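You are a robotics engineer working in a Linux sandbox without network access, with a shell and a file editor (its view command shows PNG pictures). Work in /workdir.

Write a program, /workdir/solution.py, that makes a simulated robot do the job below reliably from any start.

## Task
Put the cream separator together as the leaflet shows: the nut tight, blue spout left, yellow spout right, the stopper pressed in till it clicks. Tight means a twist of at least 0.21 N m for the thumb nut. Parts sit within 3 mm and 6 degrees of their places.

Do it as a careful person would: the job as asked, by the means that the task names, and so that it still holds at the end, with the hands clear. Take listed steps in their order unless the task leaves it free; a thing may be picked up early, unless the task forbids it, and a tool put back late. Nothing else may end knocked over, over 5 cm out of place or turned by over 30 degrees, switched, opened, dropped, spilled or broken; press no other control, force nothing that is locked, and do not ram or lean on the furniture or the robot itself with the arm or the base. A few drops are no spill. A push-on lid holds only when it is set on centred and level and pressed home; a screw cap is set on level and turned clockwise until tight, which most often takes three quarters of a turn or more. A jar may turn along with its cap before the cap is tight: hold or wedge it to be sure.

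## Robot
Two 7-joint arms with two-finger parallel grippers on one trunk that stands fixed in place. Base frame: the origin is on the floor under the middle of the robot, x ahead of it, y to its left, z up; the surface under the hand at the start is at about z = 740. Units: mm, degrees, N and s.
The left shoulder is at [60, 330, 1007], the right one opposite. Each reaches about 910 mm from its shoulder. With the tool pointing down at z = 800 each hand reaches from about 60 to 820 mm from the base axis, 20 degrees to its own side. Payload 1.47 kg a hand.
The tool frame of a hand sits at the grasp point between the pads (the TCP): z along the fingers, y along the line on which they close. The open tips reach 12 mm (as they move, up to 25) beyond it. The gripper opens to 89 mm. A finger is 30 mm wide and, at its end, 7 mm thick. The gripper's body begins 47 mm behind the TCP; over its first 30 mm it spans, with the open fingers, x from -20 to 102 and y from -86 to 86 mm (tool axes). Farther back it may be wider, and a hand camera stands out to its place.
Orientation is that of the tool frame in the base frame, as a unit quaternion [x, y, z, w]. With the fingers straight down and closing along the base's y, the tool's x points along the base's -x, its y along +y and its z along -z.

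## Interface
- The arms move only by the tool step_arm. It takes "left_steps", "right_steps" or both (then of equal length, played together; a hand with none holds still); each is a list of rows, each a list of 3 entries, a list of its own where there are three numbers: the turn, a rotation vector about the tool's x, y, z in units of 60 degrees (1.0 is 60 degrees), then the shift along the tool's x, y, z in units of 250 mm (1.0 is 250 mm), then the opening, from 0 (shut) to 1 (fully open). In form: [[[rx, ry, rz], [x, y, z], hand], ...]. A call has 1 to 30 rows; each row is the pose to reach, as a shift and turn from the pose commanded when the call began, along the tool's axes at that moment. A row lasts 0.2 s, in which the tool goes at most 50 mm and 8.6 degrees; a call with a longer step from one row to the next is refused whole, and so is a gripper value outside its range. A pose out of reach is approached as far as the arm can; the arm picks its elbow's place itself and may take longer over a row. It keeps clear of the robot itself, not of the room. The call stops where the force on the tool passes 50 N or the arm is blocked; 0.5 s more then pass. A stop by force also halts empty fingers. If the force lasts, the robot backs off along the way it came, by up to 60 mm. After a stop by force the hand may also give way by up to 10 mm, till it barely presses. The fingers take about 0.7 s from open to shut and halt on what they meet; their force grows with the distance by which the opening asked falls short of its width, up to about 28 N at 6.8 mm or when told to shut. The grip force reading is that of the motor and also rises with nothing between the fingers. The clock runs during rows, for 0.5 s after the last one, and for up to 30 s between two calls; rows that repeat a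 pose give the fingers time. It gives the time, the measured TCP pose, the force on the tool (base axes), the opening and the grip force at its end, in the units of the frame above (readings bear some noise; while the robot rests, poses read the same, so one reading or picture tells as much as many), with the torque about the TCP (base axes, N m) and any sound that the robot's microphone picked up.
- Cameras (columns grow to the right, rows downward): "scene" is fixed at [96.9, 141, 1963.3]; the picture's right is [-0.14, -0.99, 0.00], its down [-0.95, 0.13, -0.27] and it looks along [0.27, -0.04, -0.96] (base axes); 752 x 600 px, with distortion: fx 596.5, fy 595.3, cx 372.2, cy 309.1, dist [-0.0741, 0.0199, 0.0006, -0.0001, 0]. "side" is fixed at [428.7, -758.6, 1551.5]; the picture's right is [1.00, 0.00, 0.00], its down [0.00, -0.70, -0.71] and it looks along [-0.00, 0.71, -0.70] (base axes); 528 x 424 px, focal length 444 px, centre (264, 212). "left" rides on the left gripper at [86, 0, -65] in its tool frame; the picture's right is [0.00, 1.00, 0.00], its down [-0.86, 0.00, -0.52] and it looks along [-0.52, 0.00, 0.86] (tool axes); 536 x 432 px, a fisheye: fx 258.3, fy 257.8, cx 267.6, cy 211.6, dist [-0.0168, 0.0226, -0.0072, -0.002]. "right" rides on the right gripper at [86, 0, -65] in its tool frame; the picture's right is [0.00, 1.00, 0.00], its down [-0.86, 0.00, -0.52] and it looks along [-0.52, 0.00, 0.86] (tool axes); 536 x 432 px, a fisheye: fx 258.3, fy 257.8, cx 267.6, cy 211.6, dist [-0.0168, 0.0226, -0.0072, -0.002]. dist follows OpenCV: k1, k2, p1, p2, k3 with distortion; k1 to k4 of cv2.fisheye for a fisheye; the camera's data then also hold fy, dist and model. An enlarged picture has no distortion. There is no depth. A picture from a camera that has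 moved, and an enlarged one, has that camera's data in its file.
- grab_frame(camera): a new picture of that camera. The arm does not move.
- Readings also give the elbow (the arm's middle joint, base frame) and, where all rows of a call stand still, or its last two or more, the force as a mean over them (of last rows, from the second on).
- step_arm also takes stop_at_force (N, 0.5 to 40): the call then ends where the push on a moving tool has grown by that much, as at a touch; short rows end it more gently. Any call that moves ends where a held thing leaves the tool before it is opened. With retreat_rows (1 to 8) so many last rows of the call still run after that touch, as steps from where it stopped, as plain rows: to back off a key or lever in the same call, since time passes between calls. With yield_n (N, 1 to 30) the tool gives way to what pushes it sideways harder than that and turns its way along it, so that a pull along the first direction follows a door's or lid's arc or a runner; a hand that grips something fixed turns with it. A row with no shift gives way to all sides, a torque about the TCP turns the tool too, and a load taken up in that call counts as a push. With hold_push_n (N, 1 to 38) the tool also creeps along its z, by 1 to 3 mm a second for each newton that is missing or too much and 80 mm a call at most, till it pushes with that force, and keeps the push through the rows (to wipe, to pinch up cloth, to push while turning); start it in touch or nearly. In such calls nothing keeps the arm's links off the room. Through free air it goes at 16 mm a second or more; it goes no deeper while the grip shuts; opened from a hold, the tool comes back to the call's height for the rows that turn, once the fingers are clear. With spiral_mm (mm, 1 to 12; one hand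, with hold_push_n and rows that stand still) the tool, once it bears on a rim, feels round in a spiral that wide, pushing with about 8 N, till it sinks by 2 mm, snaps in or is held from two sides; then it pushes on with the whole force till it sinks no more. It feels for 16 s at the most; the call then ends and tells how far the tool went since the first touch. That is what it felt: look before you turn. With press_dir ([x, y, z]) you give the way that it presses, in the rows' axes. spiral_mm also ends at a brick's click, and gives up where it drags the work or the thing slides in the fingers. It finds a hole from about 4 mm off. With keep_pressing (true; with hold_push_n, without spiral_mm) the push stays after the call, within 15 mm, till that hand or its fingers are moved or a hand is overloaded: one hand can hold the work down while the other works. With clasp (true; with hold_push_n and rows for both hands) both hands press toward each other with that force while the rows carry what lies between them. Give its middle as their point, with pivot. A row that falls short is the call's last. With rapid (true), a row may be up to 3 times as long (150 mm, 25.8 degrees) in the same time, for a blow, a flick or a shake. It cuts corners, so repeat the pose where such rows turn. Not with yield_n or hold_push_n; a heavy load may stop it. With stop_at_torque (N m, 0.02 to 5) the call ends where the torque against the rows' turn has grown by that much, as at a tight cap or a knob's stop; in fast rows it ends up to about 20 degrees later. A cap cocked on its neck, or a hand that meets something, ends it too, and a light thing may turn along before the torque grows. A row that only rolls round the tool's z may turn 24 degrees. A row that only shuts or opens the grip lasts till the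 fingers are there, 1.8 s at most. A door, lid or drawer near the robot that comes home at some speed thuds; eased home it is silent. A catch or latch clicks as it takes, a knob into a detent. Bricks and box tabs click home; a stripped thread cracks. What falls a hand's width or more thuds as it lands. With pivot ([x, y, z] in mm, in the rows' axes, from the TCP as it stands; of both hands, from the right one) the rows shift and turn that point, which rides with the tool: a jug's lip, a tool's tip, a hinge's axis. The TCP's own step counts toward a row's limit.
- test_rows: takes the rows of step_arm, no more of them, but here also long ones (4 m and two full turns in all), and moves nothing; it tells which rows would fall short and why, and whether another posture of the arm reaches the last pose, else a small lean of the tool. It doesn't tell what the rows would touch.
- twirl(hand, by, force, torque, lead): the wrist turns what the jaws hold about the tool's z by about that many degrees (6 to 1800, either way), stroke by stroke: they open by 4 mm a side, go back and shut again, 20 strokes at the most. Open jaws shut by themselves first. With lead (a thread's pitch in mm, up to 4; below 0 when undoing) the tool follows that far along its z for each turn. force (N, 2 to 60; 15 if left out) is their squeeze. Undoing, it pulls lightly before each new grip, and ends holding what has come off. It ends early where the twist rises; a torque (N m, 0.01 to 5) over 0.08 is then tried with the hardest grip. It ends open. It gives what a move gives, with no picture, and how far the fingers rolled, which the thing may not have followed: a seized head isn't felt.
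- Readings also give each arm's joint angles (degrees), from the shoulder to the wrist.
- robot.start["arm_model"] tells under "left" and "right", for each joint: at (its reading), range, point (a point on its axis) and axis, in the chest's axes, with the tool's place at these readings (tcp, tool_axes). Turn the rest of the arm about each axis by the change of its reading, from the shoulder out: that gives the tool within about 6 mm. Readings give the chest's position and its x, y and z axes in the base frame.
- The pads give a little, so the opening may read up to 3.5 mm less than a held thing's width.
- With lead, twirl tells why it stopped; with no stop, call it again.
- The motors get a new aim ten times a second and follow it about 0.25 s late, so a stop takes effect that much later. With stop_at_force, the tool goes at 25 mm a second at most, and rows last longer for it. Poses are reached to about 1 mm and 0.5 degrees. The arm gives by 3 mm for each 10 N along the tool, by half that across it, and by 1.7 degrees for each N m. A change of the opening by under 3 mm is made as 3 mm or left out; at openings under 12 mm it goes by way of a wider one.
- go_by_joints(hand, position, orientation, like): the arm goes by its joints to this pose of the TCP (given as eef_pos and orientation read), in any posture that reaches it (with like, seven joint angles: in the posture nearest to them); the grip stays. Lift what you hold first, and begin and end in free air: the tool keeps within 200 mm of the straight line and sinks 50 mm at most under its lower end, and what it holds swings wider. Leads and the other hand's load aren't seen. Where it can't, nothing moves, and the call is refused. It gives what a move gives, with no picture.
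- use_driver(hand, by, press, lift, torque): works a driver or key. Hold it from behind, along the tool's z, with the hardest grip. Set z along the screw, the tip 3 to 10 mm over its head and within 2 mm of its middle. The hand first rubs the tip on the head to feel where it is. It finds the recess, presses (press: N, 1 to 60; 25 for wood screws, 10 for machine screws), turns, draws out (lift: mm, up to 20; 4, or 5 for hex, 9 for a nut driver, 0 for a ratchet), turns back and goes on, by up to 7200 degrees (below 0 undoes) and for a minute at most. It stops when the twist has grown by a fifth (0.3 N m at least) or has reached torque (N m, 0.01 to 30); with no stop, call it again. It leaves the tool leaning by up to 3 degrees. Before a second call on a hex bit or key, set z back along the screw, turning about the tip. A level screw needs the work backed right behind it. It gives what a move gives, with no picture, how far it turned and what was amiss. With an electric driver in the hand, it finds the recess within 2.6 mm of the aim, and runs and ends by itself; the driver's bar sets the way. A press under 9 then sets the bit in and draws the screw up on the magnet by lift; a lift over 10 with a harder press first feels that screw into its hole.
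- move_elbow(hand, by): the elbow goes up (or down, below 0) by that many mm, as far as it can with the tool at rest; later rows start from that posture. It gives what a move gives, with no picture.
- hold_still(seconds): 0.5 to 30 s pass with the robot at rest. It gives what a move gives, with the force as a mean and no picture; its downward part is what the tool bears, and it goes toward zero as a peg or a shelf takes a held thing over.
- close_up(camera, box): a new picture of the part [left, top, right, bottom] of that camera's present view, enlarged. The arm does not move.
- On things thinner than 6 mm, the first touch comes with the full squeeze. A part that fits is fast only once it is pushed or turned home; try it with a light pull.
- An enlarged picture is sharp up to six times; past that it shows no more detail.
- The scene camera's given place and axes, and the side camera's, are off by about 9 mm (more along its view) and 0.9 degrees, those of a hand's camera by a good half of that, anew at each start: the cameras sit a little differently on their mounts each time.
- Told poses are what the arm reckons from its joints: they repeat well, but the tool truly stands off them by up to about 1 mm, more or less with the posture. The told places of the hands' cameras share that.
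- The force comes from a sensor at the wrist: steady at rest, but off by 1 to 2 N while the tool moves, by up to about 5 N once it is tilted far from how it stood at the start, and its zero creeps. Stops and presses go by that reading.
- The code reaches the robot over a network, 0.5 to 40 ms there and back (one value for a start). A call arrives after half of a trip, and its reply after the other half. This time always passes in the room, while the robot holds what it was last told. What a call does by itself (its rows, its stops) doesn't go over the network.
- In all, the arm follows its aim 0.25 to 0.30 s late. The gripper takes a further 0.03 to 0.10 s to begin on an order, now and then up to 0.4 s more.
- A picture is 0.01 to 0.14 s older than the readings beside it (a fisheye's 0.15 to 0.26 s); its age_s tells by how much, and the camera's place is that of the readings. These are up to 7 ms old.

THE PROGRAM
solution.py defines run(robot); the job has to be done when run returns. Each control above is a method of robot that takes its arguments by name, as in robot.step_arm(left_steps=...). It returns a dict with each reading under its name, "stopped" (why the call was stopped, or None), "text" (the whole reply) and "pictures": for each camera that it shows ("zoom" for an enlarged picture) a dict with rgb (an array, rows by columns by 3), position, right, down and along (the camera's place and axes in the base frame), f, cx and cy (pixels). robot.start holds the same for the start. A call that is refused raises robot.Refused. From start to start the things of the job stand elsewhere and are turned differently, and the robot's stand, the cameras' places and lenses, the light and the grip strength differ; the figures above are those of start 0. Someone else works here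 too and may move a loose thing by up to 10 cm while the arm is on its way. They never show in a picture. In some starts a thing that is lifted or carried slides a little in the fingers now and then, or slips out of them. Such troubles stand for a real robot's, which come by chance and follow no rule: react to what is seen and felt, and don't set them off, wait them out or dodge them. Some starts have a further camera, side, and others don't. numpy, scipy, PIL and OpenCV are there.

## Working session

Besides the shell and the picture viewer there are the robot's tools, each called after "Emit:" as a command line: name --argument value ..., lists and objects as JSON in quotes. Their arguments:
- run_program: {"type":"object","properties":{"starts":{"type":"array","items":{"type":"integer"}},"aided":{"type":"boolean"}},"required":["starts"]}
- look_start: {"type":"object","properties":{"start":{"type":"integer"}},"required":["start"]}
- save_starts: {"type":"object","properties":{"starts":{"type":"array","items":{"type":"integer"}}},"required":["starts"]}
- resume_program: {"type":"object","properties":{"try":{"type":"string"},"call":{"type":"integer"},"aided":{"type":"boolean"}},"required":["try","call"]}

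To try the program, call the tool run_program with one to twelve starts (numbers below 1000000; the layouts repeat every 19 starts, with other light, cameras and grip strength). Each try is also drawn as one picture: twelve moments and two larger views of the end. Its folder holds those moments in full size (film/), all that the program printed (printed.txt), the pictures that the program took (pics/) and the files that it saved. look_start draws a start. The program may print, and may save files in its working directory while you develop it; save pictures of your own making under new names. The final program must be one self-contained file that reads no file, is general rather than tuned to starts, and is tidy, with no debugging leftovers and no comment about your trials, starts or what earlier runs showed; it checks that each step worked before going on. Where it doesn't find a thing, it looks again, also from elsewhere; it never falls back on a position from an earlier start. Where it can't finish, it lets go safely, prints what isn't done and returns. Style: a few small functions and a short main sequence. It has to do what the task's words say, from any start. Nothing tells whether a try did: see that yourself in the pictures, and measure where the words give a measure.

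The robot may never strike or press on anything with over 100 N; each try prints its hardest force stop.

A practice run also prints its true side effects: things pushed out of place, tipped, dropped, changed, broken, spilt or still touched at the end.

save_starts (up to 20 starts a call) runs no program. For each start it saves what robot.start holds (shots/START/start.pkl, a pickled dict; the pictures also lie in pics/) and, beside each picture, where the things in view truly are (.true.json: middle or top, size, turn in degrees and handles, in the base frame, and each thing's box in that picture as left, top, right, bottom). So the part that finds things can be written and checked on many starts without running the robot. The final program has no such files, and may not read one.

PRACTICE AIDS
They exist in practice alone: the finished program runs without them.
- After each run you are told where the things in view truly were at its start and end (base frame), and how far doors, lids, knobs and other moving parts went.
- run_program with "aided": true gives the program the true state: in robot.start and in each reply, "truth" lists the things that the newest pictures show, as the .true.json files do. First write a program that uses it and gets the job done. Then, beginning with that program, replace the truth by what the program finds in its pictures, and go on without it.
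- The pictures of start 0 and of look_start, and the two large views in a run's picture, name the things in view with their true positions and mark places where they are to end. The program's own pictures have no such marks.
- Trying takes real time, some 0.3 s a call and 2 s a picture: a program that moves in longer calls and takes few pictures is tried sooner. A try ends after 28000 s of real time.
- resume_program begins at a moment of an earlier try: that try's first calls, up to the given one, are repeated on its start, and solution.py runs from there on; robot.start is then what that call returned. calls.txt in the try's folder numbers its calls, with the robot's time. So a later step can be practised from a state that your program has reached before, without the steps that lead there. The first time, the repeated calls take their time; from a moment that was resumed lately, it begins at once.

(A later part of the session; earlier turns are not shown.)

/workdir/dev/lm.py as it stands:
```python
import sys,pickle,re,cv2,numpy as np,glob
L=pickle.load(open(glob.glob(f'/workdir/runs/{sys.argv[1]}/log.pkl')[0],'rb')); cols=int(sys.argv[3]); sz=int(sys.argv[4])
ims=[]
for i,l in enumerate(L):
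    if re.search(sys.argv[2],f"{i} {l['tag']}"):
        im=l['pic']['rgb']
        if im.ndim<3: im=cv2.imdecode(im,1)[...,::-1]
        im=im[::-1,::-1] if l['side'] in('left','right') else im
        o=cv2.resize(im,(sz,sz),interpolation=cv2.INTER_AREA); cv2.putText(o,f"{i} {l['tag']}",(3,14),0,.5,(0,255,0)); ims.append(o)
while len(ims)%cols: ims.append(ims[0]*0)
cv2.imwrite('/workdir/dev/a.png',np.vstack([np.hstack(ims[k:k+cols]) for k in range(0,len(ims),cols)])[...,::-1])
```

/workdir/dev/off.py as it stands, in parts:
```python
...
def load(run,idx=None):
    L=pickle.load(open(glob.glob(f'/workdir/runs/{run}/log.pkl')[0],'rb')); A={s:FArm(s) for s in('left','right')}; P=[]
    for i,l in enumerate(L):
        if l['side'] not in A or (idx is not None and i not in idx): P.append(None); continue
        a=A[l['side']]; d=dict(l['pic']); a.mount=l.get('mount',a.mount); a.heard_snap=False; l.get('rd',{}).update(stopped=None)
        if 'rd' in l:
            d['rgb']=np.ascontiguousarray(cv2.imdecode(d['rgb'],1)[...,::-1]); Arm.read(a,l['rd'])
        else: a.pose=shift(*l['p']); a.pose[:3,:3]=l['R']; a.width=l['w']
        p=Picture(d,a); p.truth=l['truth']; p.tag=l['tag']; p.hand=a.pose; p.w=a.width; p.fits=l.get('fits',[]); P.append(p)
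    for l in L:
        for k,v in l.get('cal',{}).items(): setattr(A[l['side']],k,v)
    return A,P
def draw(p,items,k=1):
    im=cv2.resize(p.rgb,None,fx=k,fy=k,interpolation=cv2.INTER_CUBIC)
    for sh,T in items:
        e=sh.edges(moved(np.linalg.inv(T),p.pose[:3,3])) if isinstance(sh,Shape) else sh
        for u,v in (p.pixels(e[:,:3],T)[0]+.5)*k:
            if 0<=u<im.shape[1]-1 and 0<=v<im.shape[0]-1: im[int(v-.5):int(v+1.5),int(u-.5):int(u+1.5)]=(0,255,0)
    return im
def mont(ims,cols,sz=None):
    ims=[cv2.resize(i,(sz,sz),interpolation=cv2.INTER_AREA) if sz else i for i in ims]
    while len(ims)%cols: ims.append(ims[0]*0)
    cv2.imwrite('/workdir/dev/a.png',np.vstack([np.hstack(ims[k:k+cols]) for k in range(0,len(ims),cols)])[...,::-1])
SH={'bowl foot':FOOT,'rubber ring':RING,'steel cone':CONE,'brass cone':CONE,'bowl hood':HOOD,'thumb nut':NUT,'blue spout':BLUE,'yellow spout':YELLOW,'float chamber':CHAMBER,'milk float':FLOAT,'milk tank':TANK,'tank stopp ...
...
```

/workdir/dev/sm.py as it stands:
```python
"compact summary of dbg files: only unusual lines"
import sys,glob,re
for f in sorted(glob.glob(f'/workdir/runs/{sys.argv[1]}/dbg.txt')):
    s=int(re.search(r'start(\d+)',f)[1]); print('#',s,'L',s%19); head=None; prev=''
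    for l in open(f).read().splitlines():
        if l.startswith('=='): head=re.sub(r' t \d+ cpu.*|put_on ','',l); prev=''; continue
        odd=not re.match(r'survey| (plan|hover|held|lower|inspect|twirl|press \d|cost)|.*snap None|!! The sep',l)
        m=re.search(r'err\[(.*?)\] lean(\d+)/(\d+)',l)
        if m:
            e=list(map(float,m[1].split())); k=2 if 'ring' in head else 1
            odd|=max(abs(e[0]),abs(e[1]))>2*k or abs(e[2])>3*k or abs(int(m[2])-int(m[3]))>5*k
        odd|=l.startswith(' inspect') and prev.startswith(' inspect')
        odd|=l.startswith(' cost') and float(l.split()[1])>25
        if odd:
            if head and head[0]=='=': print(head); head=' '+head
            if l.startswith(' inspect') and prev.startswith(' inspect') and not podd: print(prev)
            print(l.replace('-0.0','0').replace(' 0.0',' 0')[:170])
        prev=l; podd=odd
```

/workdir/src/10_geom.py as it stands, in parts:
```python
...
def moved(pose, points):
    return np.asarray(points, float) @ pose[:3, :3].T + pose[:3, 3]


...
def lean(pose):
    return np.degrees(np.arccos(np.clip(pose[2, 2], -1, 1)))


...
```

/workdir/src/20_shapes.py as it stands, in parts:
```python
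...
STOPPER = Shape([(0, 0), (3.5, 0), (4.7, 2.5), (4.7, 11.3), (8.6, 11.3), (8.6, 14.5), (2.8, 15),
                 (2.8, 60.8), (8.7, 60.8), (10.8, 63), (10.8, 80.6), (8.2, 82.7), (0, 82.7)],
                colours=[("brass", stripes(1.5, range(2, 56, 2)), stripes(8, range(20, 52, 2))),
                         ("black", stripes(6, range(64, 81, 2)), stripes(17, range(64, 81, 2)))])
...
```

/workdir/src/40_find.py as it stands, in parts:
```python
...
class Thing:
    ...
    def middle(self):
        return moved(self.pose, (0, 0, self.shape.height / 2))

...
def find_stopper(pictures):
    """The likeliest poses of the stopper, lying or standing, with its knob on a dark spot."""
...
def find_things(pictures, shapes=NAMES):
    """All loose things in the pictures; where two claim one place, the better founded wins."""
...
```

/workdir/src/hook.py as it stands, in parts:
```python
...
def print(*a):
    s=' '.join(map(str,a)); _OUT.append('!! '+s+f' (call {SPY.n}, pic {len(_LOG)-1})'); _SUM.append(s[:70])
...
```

Emit:
run_program --starts '[20,21,25,27,29,32]' --aided true

```text
start 20: the program ran to its end; ended at 995 s after 527 calls; force stops 0; side effects: none; picture: runs/016_start20/film.png
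truly, at the start (base frame, mm): bowl foot middle [374.0, 311.0, 755.0], turned 102.0 degrees; rubber ring middle [498.0, 230.0, 744.0], turned -177.0 degrees; steel cone middle [568.0, 379.0, 749.0], turned 108.0 degrees; steel cone middle [497.0, 397.0, 749.0], turned 5.0 degrees; steel cone middle [722.0, 92.0, 749.0], turned -154.0 degrees; brass cone middle [528.0, 502.0, 749.0], turned 13.0 degrees; bowl hood middle [517.0, 144.0, 768.0], turned 146.0 degrees; blue spout middle [406.0, -21.0, 765.0], turned 67.0 degrees; yellow spout middle [674.0, -180.0, 764.0], turned -35.0 degrees; float chamber middle [436.0, -478.0, 761.0], turned 148.0 degrees; milk float middle [727.0, 321.0, 751.0], turned -98.0 degrees; milk tank middle [622.0, -450.0, 777.0], turned 83.0 degrees; thumb nut middle [654.0, 141.0, 747.0], turned 55.0 degrees; tank stopper middle [734.0, 254.0, 750.0], turned 160.0 degrees
truly, at the end (base frame, mm): bowl foot middle [530.0, 0.0, 809.0], turned 83.0 degrees; rubber ring middle [531.0, 1.0, 808.0], turned 177.0 degrees; steel cone middle [530.0, 0.0, 824.0], turned 80.0 degrees; steel cone middle [530.0, 0.0, 833.0], turned -40.0 degrees; steel cone middle [530.0, 0.0, 842.0], turned -167.0 degrees; brass cone middle [530.0, 0.0, 851.0], turned -31.0 degrees; bowl hood middle [530.0, 0.0, 840.0], turned 161.0 degrees; blue spout middle [531.0, 33.0, 816.0], turned 90.0 degrees; yellow spout middle [531.0, -33.0, 860.0], turned -90.0 degrees; float chamber middle [530.0, 0.0, 898.0], turned -152.0 degrees; milk float middle [529.0, -1.0, 900.0], turned -96.0 degrees; milk tank middle [531.0, 1.0, 951.0], turned 127.0 degrees; thumb nut middle [530.0, 0.0, 876.0], turned 113.0 degrees; tank stopper middle [761.0, 216.0, 750.0], turned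 155.0 degrees; tap block middle [671.0, 236.0, 751.0], turned -99.0 degrees
put_on (bowl foot): the fingers shut to 0.0 mm and not to 48.6 mm | put_on (rubber ring): it slipped out of the fingers | free_stopper (milk tank): the fingers met something on their way down | put_on (tank stopper): it slipped out of the fingers | put_on (tank stopper): the left arm fell short of a pose | put_on (tank stopper): the left arm fell short of a pose | put_on (tank stopper): the left arm fell short of a pose | put_on (tank stopper): the left arm fell short of a pose | Not done: put_on (tank stopper), press_home (tank stopper) | base [531 0] elbow 458 1092 real 1076

start 21: the program ran to its end; ended at 1011 s after 517 calls; force stops 0; side effects: none; picture: runs/016_start21/film.png
truly, at the start (base frame, mm): bowl foot middle [323.0, -156.0, 755.0], turned 61.0 degrees; rubber ring middle [363.0, -44.0, 744.0], turned -146.0 degrees; steel cone middle [353.0, 120.0, 749.0], turned -47.0 degrees; steel cone middle [379.0, 252.0, 749.0], turned 75.0 degrees; steel cone middle [469.0, 18.0, 749.0], turned -43.0 degrees; brass cone middle [510.0, 125.0, 749.0], turned -126.0 degrees; bowl hood middle [343.0, 350.0, 768.0], turned -161.0 degrees; blue spout middle [333.0, -322.0, 765.0], turned -91.0 degrees; yellow spout middle [675.0, -225.0, 764.0], turned -86.0 degrees; float chamber middle [385.0, -502.0, 761.0], turned -69.0 degrees; milk float middle [657.0, 48.0, 751.0], turned 136.0 degrees; milk tank middle [622.0, -566.0, 777.0], turned 163.0 degrees; thumb nut middle [541.0, 17.0, 747.0], turned -43.0 degrees; tank stopper middle [741.0, -15.0, 750.0], turned -83.0 degrees
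truly, at the end (base frame, mm): bowl foot middle [480.0, -100.0, 809.0], turned 76.0 degrees; rubber ring middle [480.0, -100.0, 808.0], turned -113.0 degrees; steel cone middle [480.0, -100.0, 833.0], turned -74.0 degrees; steel cone middle [480.0, -100.0, 824.0], turned 46.0 degrees; steel cone middle [480.0, -100.0, 842.0], turned -104.0 degrees; brass cone middle [480.0, -100.0, 851.0], turned -137.0 degrees; bowl hood middle [479.0, -100.0, 840.0], turned 158.0 degrees; blue spout middle [482.0, -68.0, 816.0], turned 87.0 degrees; yellow spout middle [480.0, -132.0, 859.0], turned -91.0 degrees; float chamber middle [480.0, -101.0, 898.0], turned -24.0 degrees; milk float middle [481.0, -101.0, 900.0], turned 122.0 degrees; milk tank middle [480.0, -100.0, 951.0], turned -151.0 degrees; thumb nut middle [480.0, -100.0, 875.0], turned -131.0 degrees; tank stopper middle [396.0, 160.0, 750.0], turned -104.0 degrees; tap block middle [620.0, 160.0, 751.0], turned -90.0 degrees
put_on (tank stopper): the right arm fell short of a pose | put_on (tank stopper): the right arm fell short of a pose | put_on (tank stopper): the right arm fell short of a pose | put_on (tank stopper): the right arm fell short of a pose | put_on (tank stopper): the right arm fell short of a pose | Not done: put_on (tank stopper), press_home (tank stopper) | base [480 -100] elbow 538 1072 real 1118

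start 25: the program ran to its end; ended at 497 s after 303 calls; force stops 0; side effects: none; picture: runs/016_start25/film.png
truly, at the start (base frame, mm): bowl foot middle [525.0, 201.0, 755.0], turned -36.0 degrees; rubber ring middle [256.0, 435.0, 744.0], turned -52.0 degrees; steel cone middle [603.0, 79.0, 749.0], turned 43.0 degrees; steel cone middle [274.0, 44.0, 749.0], turned 75.0 degrees; steel cone middle [336.0, 284.0, 749.0], turned -167.0 degrees; brass cone middle [632.0, 362.0, 749.0], turned 108.0 degrees; bowl hood middle [489.0, 448.0, 768.0], turned -162.0 degrees; blue spout middle [324.0, -148.0, 765.0], turned -84.0 degrees; yellow spout middle [524.0, -116.0, 764.0], turned -67.0 degrees; float chamber middle [303.0, -364.0, 761.0], turned -166.0 degrees; milk float middle [337.0, 441.0, 751.0], turned 7.0 degrees; milk tank middle [534.0, -416.0, 777.0], turned 82.0 degrees; thumb nut middle [445.0, 214.0, 747.0], turned -76.0 degrees; tank stopper middle [634.0, 139.0, 750.0], turned -120.0 degrees
truly, at the end (base frame, mm): bowl foot middle [430.0, 50.0, 809.0], turned -51.0 degrees; rubber ring middle [429.0, 51.0, 808.0], turned 125.0 degrees; steel cone middle [430.0, 50.0, 833.0], turned 14.0 degrees; steel cone middle [430.0, 50.0, 824.0], turned 104.0 degrees; steel cone middle [429.0, 50.0, 842.0], turned 178.0 degrees; brass cone middle [430.0, 50.0, 851.0], turned 62.0 degrees; bowl hood middle [430.0, 50.0, 841.0], turned 153.0 degrees; blue spout middle [324.0, -148.0, 765.0], turned -84.0 degrees; yellow spout middle [524.0, -116.0, 764.0], turned -67.0 degrees; float chamber middle [303.0, -364.0, 761.0], turned -166.0 degrees; milk float middle [337.0, 441.0, 751.0], turned 7.0 degrees; milk tank middle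 [534.0, -416.0, 777.0], turned 82.0 degrees; thumb nut middle [246.0, 237.0, 747.0], turned -153.0 degrees; tank stopper middle [634.0, 139.0, 750.0], turned -120.0 degrees; tap block middle [624.0, 210.0, 751.0], turned -91.0 degrees
put_on (rubber ring): it slipped out of the fingers | put_on (brass cone): the fingers shut to 0.0 mm and not to 21 mm | put_on (brass cone): it slipped out of the fingers | put_on (thumb nut): it slipped out of the fingers | put_on (thumb nut): no hand can get at it | put_on (thumb nut): no hand can get at it | put_on (thumb nut): no hand can get at it | put_on (thumb nut): no hand can get at it | Not done: put_on (thumb nut), tighten (thumb nut), put_on (blue spout) | base [430 50] elbow 484 1097 real 632

start 27: the program ran to its end; ended at 863 s after 447 calls; force stops 0; side effects: none; picture: runs/016_start27/film.png
truly, at the start (base frame, mm): bowl foot middle [316.0, -132.0, 755.0], turned 101.0 degrees; rubber ring middle [357.0, -43.0, 744.0], turned 103.0 degrees; steel cone middle [639.0, 93.0, 749.0], turned -116.0 degrees; steel cone middle [481.0, 71.0, 749.0], turned 97.0 degrees; steel cone middle [327.0, 381.0, 749.0], turned 157.0 degrees; brass cone middle [360.0, 117.0, 749.0], turned -2.0 degrees; bowl hood middle [461.0, 287.0, 768.0], turned 10.0 degrees; blue spout middle [392.0, -294.0, 765.0], turned -112.0 degrees; yellow spout middle [657.0, -321.0, 764.0], turned 22.0 degrees; float chamber middle [339.0, -477.0, 761.0], turned -9.0 degrees; milk float middle [492.0, 368.0, 751.0], turned 91.0 degrees; milk tank middle [543.0, -535.0, 777.0], turned -14.0 degrees; thumb nut middle [558.0, 129.0, 747.0], turned -50.0 degrees; tank stopper middle [628.0, 246.0, 750.0], turned 140.0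 degrees; tap block middle [552.0, 238.0, 751.0], turned -58.0 degrees
truly, at the end (base frame, mm): bowl foot middle [480.0, -50.0, 809.0], turned 86.0 degrees; rubber ring middle [479.0, -50.0, 808.0], turned 177.0 degrees; steel cone middle [480.0, -50.0, 842.0], turned -148.0 degrees; steel cone middle [480.0, -50.0, 833.0], turned -25.0 degrees; steel cone middle [480.0, -50.0, 824.0], turned 95.0 degrees; brass cone middle [480.0, -50.0, 851.0], turned -28.0 degrees; bowl hood middle [481.0, -50.0, 840.0], turned -31.0 degrees; blue spout middle [481.0, -18.0, 816.0], turned 90.0 degrees; yellow spout middle [480.0, -82.0, 859.0], turned -89.0 degrees; float chamber middle [481.0, -50.0, 898.0], turned 22.0 degrees; milk float middle [482.0, -50.0, 900.0], turned 46.0 degrees; milk tank middle [481.0, -49.0, 951.0], turned 46.0 degrees; thumb nut middle [480.0, -50.0, 876.0], turned -34.0 degrees; tank stopper middle [481.0, -49.0, 968.0], turned 37.0 degrees; tap block middle [552.0, 238.0, 751.0], turned -58.0 degrees
put_on (rubber ring): the fingers shut to 0.0 mm and not to 4.5 mm | The separator is put together. | base [481 -49] elbow 575 1137 real 1010

start 29: the program ran to its end; ended at 753 s after 374 calls; force stops 0; side effects: none; picture: runs/016_start29/film.png
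truly, at the start (base frame, mm): bowl foot middle [636.0, 164.0, 755.0], turned -59.0 degrees; rubber ring middle [368.0, 26.0, 744.0], turned -95.0 degrees; steel cone middle [372.0, 361.0, 749.0], turned 148.0 degrees; steel cone middle [427.0, 138.0, 749.0], turned 104.0 degrees; steel cone middle [429.0, 264.0, 749.0], turned -133.0 degrees; brass cone middle [546.0, 375.0, 749.0], turned -106.0 degrees; bowl hood middle [376.0, 461.0, 768.0], turned 78.0 degrees; blue spout middle [359.0, -220.0, 765.0], turned -86.0 degrees; yellow spout middle [607.0, -132.0, 764.0], turned 6.0 degrees; float chamber middle [371.0, -476.0, 761.0], turned 117.0 degrees; milk float middle [503.0, 140.0, 751.0], turned -35.0 degrees; milk tank middle [558.0, -437.0, 777.0], turned -66.0 degrees; thumb nut middle [504.0, 301.0, 747.0], turned 127.0 degrees; tank stopper middle [599.0, 78.0, 757.0], turned 134.0 degrees
truly, at the end (base frame, mm): bowl foot middle [480.0, 0.0, 809.0], turned -31.0 degrees; rubber ring middle [479.0, 0.0, 808.0], turned -90.0 degrees; steel cone middle [480.0, 1.0, 842.0], turned 102.0 degrees; steel cone middle [480.0, 0.0, 824.0], turned 89.0 degrees; steel cone middle [480.0, 0.0, 833.0], turned -163.0 degrees; brass cone middle [480.0, 0.0, 851.0], turned -153.0 degrees; bowl hood middle [480.0, 0.0, 840.0], turned 77.0 degrees; blue spout middle [480.0, 32.0, 816.0], turned 91.0 degrees; yellow spout middle [480.0, -32.0, 859.0], turned -89.0 degrees; float chamber middle [480.0, 0.0, 898.0], turned 176.0 degrees; milk float middle [479.0, 0.0, 900.0], turned -125.0 degrees; milk tank middle [558.0, -437.0, 777.0], turned -66.0 degrees; thumb nut middle [480.0, 0.0, 876.0], turned -177.0 degrees; tank stopper middle [599.0, 78.0, 757.0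], turned 134.0 degrees; tap block middle [620.0, 260.0, 751.0], turned -90.0 degrees
free_stopper (milk tank): no hand can get at it | free_stopper (milk tank): no hand can get at it | free_stopper (milk tank): no hand can get at it | free_stopper (milk tank): no hand can get at it | free_stopper (milk tank): no hand can get at it | Not done: free_stopper (milk tank), put_on (milk tank), put_on (tank s | base [480 -0] elbow 467 1204 real 917

start 32: the program ran to its end; ended at 830 s after 437 calls; force stops 0; side effects: none; picture: runs/016_start32/film.png
truly, at the start (base frame, mm): bowl foot middle [265.0, 281.0, 755.0], turned 154.0 degrees; rubber ring middle [330.0, 597.0, 744.0], turned -135.0 degrees; steel cone middle [638.0, 209.0, 749.0], turned 34.0 degrees; steel cone middle [472.0, 550.0, 749.0], turned -129.0 degrees; steel cone middle [390.0, 287.0, 749.0], turned 134.0 degrees; brass cone middle [272.0, 128.0, 749.0], turned -67.0 degrees; bowl hood middle [326.0, 393.0, 768.0], turned 163.0 degrees; blue spout middle [319.0, -69.0, 765.0], turned -66.0 degrees; yellow spout middle [675.0, 10.0, 764.0], turned -41.0 degrees; float chamber middle [455.0, -273.0, 761.0], turned -170.0 degrees; milk float middle [529.0, 265.0, 751.0], turned 59.0 degrees; milk tank middle [675.0, -353.0, 777.0], turned 31.0 degrees; thumb nut middle [415.0, 374.0, 747.0], turned 20.0 degrees; tank stopper middle [558.0, 415.0, 750.0], turned 127.0 degrees; tap block middle [491.0, 417.0, 751.0], turned -93.0 degrees
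truly, at the end (base frame, mm): bowl foot middle [430.0, 100.0, 809.0], turned 143.0 degrees; rubber ring middle [431.0, 100.0, 808.0], turned 112.0 degrees; steel cone middle [430.0, 100.0, 842.0], turned 63.0 degrees; steel cone middle [430.0, 100.0, 833.0], turned 171.0 degrees; steel cone middle [430.0, 100.0, 824.0], turned 105.0 degrees; brass cone middle [430.0, 100.0, 851.0], turned -85.0 degrees; bowl hood middle [430.0, 100.0, 840.0], turned 116.0 degrees; blue spout middle [430.0, 131.0, 816.0], turned 90.0 degrees; yellow spout middle [429.0, 68.0, 859.0], turned -92.0 degrees; float chamber middle [430.0, 99.0, 898.0], turned -126.0 degrees; milk float middle [431.0, 100.0, 900.0], turned 45.0 degrees; milk tank middle [431.0, 99.0, 951.0], turned 91.0 degrees; thumb nut middle [430.0, 100.0, 876.0], turned 103.0 degrees; tank stopper middle [431.0, 99.0, 968.0], turned 58.0 degrees; tap block middle [491.0, 417.0, 751.0], turned -93.0 degrees
The separator is put together. | base [430 100] elbow 386 986 real 986
```

```bash
cd /workdir && python dev/sm.py '016*' | awk '!s[$0]++'; tail -22 runs/016_start20/dbg.txt | head -16 | cut -c1-150; tail -5 runs/016_start21/dbg.txt| cut -c1-150
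```

```text
# 20 L 1
== bowl foot call 64
!! put_on (bowl foot): the fingers shut to 0 mm and not to 48.6 mm (call 77, pic 16)
== rubber ring call 101
  call 112: None stopped in row 5 (left hand): the held thing left the tool; the commanded pose is now the measured one
!! put_on (rubber ring): it slipped out of the fingers (call 112, pic 22)
== yellow spout call 301
 inspect p62 ev51 d[1.0 -0.8 0.7 -0.9 0.2 3.0] err[2.1 0.7 0.2] lean1/1
== free_stopper milk tank call 374
 cost 82.4767444874162
!! free_stopper (milk tank): the fingers met something on their way down (call 383, pic 73)
== tank stopper call 411
  call 424: None stopped in row 5 (left hand): the held thing left the tool; the commanded pose is now the measured one
!! put_on (tank stopper): it slipped out of the fingers (call 424, pic 80)
!! put_on (tank stopper): the left arm fell short of a pose (call 444, pic 82)
!! put_on (tank stopper): the left arm fell short of a pose (call 470, pic 84)
!! put_on (tank stopper): the left arm fell short of a pose (call 497, pic 86)
!! put_on (tank stopper): the left arm fell short of a pose (call 520, pic 88)
!! Not done: put_on (tank stopper), press_home (tank stopper) (call 527, pic 88)
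# 21 L 2
== free_stopper milk tank call 358
 cost 62.1654301134782
== tank stopper call 400
!! put_on (tank stopper): the right arm fell short of a pose (call 417, pic 76)
!! put_on (tank stopper): the right arm fell short of a pose (call 440, pic 78)
!! put_on (tank stopper): the right arm fell short of a pose (call 463, pic 80)
!! put_on (tank stopper): the right arm fell short of a pose (call 486, pic 82)
!! put_on (tank stopper): the right arm fell short of a pose (call 509, pic 84)
!! Not done: put_on (tank stopper), press_home (tank stopper) (call 517, pic 84)
# 25 L 6
== rubber ring call 87
  call 100: None stopped in row 5 (right hand): the held thing left the tool; the commanded pose is now the measured one
!! put_on (rubber ring): it slipped out of the fingers (call 100, pic 20)
== brass cone call 194
!! put_on (brass cone): the fingers shut to 0 mm and not to 21 mm (call 205, pic 39)
  call 219: thud stopped in row 9 (left hand): the held thing left the tool; the commanded pose is now the measured one
!! put_on (brass cone): it slipped out of the fingers (call 219, pic 41)
== thumb nut call 263
  call 275: thud stopped in row 5 (left hand): the held thing left the tool; the commanded pose is now the measured one
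!! put_on (thumb nut): it slipped out of the fingers (call 275, pic 51)
!! put_on (thumb nut): no hand can get at it (call 284, pic 53)
!! put_on (thumb nut): no hand can get at it (call 290, pic 54)
!! put_on (thumb nut): no hand can get at it (call 295, pic 55)
!! put_on (thumb nut): no hand can get at it (call 300, pic 56)
!! Not done: put_on (thumb nut), tighten (thumb nut), put_on (blue spout), put_on (yellow spout), put_on (float chamber), put_on (milk float), free_stopper (milk tank), p
# 27 L 8
== rubber ring call 86
!! put_on (rubber ring): the fingers shut to 0 mm and not to 4.5 mm (call 96, pic 20)
== blue spout call 266
 hover p52 ev55 d[2.7 0.5 0 0 0 0] err[2.7 0.8 0.5] lean0/0
== milk tank call 370
 hover p73 ev59 d[0.1 0.3 0 0 0 0] err[-0.3 2.1 0.5] lean0/0
== tank stopper call 392
 held p78 ev5 d[-8.1 -1.5 10.3 -3.5 7.0 -0.1] err[-0.6 -12.5 -3.6] lean52/45 w6.7
 held p79 ev15 d[10.8 -1.1 7.8 1.7 -2.2 0] err[-2.1 -0.7 0.3] lean3/7 w21.1
# 29 L 10
== free_stopper milk tank call 348
 cost 105.67380633927178
!! free_stopper (milk tank): no hand can get at it (call 351, pic 68)
 cost 105.7323964858171
!! free_stopper (milk tank): no hand can get at it (call 356, pic 69)
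 cost 105.66506997668587
!! free_stopper (milk tank): no hand can get at it (call 361, pic 70)
 cost 105.69056219752929
!! free_stopper (milk tank): no hand can get at it (call 366, pic 71)
 cost 105.6062014633165
!! free_stopper (milk tank): no hand can get at it (call 371, pic 72)
!! Not done: free_stopper (milk tank), put_on (milk tank), put_on (tank stopper), press_home (tank stopper) (call 374, pic 72)
# 32 L 13
== milk float call 331
 held p66 ev13 d[-1.1 -0.3 1.1 0.1 5.4 0] err[-0.4 -0.2 -1.2] lean6/0 w13.9
 held p67 ev14 d[0.0 0.3 0.2 0 0 0] err[-0.6 -0.4 -1.8] lean0/6 w13.9
 hover p76 ev70 d[-0.3 -0.0 0.0 0.0 0.0 0.0] err[-0.1 0.1 0.5] lean0/0
 held p77 ev55 d[0.2 0.7 0.6 -0.0 0.0 -0.0] err[0.0 -0.0 -0.2] lean0/0 w4.0
 lower [-0.2 0.1 0.7]
 inspect p78 ev82 d[0.4 1.0 0.3 0.0 0.0 -0.0] err[-0.2 0.2 0.1] lean0/1
== put_on tank stopper call 411 t 783 cpu 166
 plan left tw-115 tilt0 [736 256 769]
 hover p80 ev33 d[-3.4 1.5 0.0 -0.0 0.0 -2.8] err[-0.3 0.8 0.0] lean88/88
  call 424: None stopped in row 5 (left hand): the held thing left the tool; the commanded pose is now the measured one
!! put_on (tank stopper): it slipped out of the fingers (call 424, pic 80)
 plan left tw-102 tilt-8 [759 204 769]
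 hover p82 ev33 d[-1.9 0.7 0.0 0.0 -0.0 -2.1] err[-0.1 0.3 0.0] lean88/88
!! put_on (tank stopper): the left arm fell short of a pose (call 444, pic 82)
 plan left tw-100 tilt-15 [760 201 770]
 hover p84 ev33 d[-4.7 2.0 0.0 -0.0 0.0 -4.0] err[0.7 0.6 0.0] lean88/88
!! put_on (tank stopper): the left arm fell short of a pose (call 470, pic 84)
 plan left tw-100 tilt-8 [760 203 769]
!! put_on (tank stopper): the right arm fell short of a pose (call 486, pic 82)
 plan right tw118 tilt0 [389 162 768]
 hover p84 ev26 d[0.2 -5.1 0.0 0.0 0.0 4.6] err[0.3 -0.2 0.0] lean88/88
!! put_on (tank stopper): the right arm fell short of a pose (call 509, pic 84)
!! Not done: put_on (tank stopper), press_home (tank stopper) (call 517, pic 84)
```

```bash
cd /workdir && python dev/lm.py 016_start25 '^(21|42|52|53|54|56) ' 3 420; cd dev; cat > t4.py <<'E'
from off import *
A,P=load('016_start25',[52,53,54,55,56])
for i in (52,53,54):
    print(i,[(t.name,t.middle.round(),round(t.evidence)) for t in find_things([P[i]])],[(t['centre'],t['tilt']) for t in P[i].truth if 'nut' in t['name']])
E
python t4.py
```

```text
Traceback (most recent call last):
  File "/workdir/dev/t4.py", line 2, in <module>
    A,P=load('016_start25',[52,53,54,55,56])
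        ~~~~^^^^^^^^^^^^^^^^^^^^^^^^^^^^^^^^
  File "/workdir/dev/off.py", line 15, in load
    d['rgb']=np.ascontiguousarray(cv2.imdecode(d['rgb'],1)[...,::-1]); Arm.read(a,l['rd'])
                                                                       ~~~~~~~~^^^^^^^^^^^
  File "/workdir/dev/core.py", line 572, in read
    if self.load:
       ^^^^^^^^^
AttributeError: 'FArm' object has no attribute 'load'
```

View /workdir/dev/a.png

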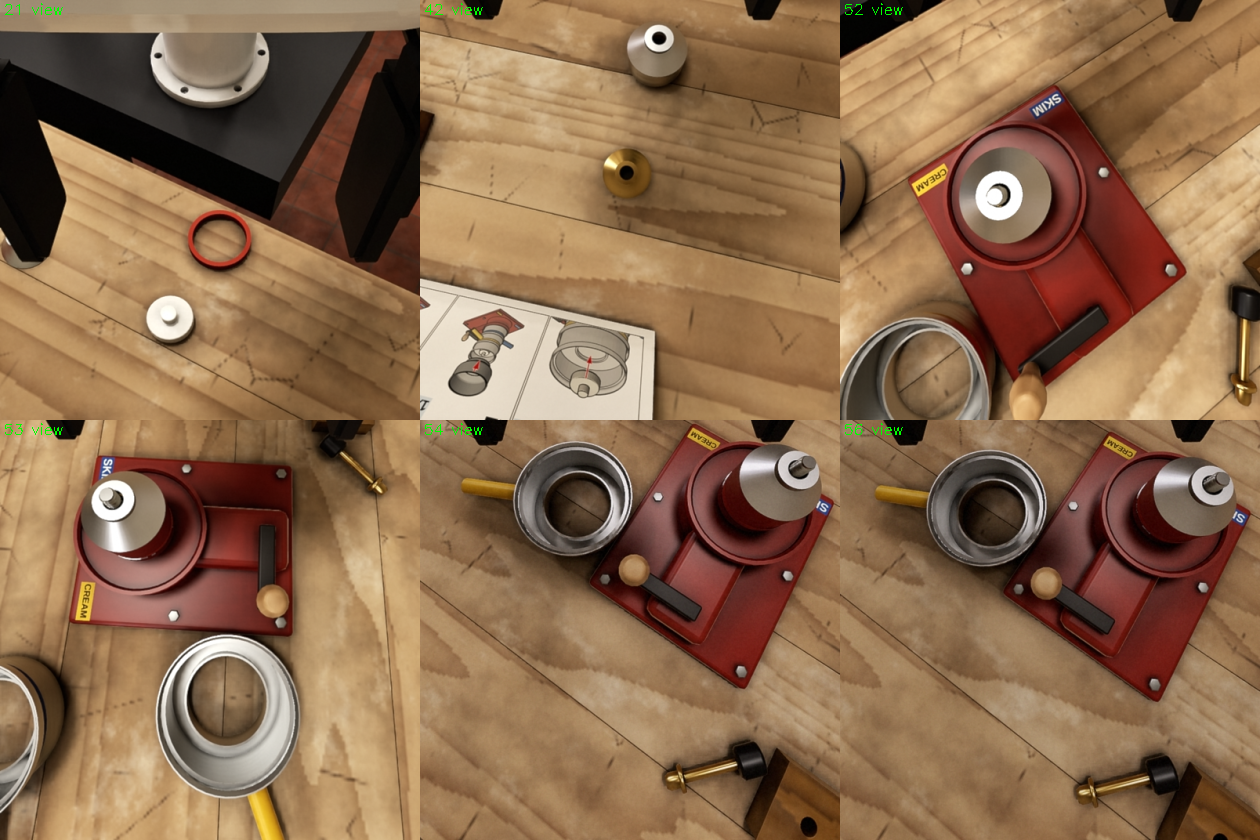

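```bash
cd /workdir/dev; sed -i 's/a.heard_snap=False;/a.heard_snap=False; a.load=None;/' off.py; cat > t4.py <<'E'
from off import *
A,P=load('016_start29',[68]); A2,P2=load('016_start20',[73,82]); A3,P3=load('016_start27',[77,78,79])
s=find_stopper([P[68]])[0]; print(s.middle,lean(s.pose),s.evidence,moved(s.pose,[(0,0,0),(0,0,83)]))
ims=[draw(P[68],[(STOPPER,s.pose)],2)]; h=ims[0].shape[0]; ims[0]=ims[0][h//4:-h//4,h//4:-h//4]
for p in [P2[73],P2[82],P3[77],P3[78],P3[79]]:
    n,T,_=p.fits[-1]; ims.append(draw(p,[(SH[n],T)]))
mont(ims,3,420)
A,P=load('016_start25',[52,53,54,55,56])
for i in (53,54):
    print(i,[(t.name,t.middle.round(),round(t.evidence)) for t in find_things([P[i]])])
E
python t4.py; cd ..; grep -A6 '== free' runs/016_start20/dbg.txt; sed -n '405,418p' runs/016_start21/calls.txt | awk '{printf "%s:%s ",$1,$2}';echo; sed -n '432,445p' runs/016_start20/calls.txt | awk '{printf "%s:%s ",$1,$2}'; grep -A12 '== put_on tank st' runs/016_start27/dbg.txt
```

```text
[598.38  76.79 750.04] 88.0 26.08470240765386 [[579.79  39.88 748.59]
 [617.11 113.96 751.49]]
53 [('yellow spout', array([512., -85., 764.]), 35), ('thumb nut', array([550.,  -3., 748.]), 17), ('tank stopper', array([303., 162., 755.]), 13)]
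54 [('yellow spout', array([511., -86., 764.]), 37), ('tank stopper', array([635., 139., 750.]), 19), ('thumb nut', array([535.,  -4., 748.]), 16), ('thumb nut', array([557., -22., 748.]), 12)]
== free_stopper milk tank call 374 t 721 cpu 154
 cost 82.4767444874162
 plan left tw-117 tilt0 [732 252 769]
 hover p73 ev32 d[-0.7 -0.1 -0.0 0.0 -0.0 -0.0] err[-0.4 0.9 0.0] lean88/88
!! free_stopper (milk tank): the fingers met something on their way down (call 383, pic 73)
 cost 22.362308065331987
== put_on milk tank call 389 t 751 cpu 161
405:791.2 406:793.5 407:794.6 408:794.6 409:798.5 410:799.5 411:803.5 412:806.7 413:807.4 414:808.2 415:808.9 416:809.7 417:810.4 418:811.4 
432:825.0 433:827.4 434:828.4 435:828.4 436:832.4 437:833.3 438:837.3 439:838.8 440:839.6 441:840.4 442:841.1 443:841.9 444:842.6 445:843.4 == put_on tank stopper call 392 t 778 cpu 165
 plan left tw71 tilt0 [632 255 768]
 hover p77 ev31 d[1.2 -0.1 -0.0 -0.0 -0.0 -0.3] err[1.5 1.7 0.0] lean88/88
 held p78 ev5 d[-8.1 -1.5 10.3 -3.5 7.0 -0.1] err[-0.6 -12.5 -3.6] lean52/45 w6.7
 held p79 ev15 d[10.8 -1.1 7.8 1.7 -2.2 0.0] err[-2.1 -0.7 0.3] lean3/7 w21.1
 held p80 ev19 d[5.8 -0.7 -0.6 -0.9 -5.1 -0.0] err[-0.4 0.9 1.0] lean5/5 w21.1
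 held p81 ev22 d[0.4 0.3 0.7 0.0 0.0 -0.0] err[0.7 0.9 0.5] lean0/0 w21.1
 lower [0.6 0.2 1.9]
 inspect p82 ev30 d[1.4 0.9 -0.5 0.0 0.0 -0.0] err[-0.7 1.3 -1.1] lean0/0
== press_home tank stopper call 435 t 846 cpu 171
 press 15 [1.5 0.2 0.1] False
  call 440: snap None
 press 26 [1.2 0.3 -0.6] True
```

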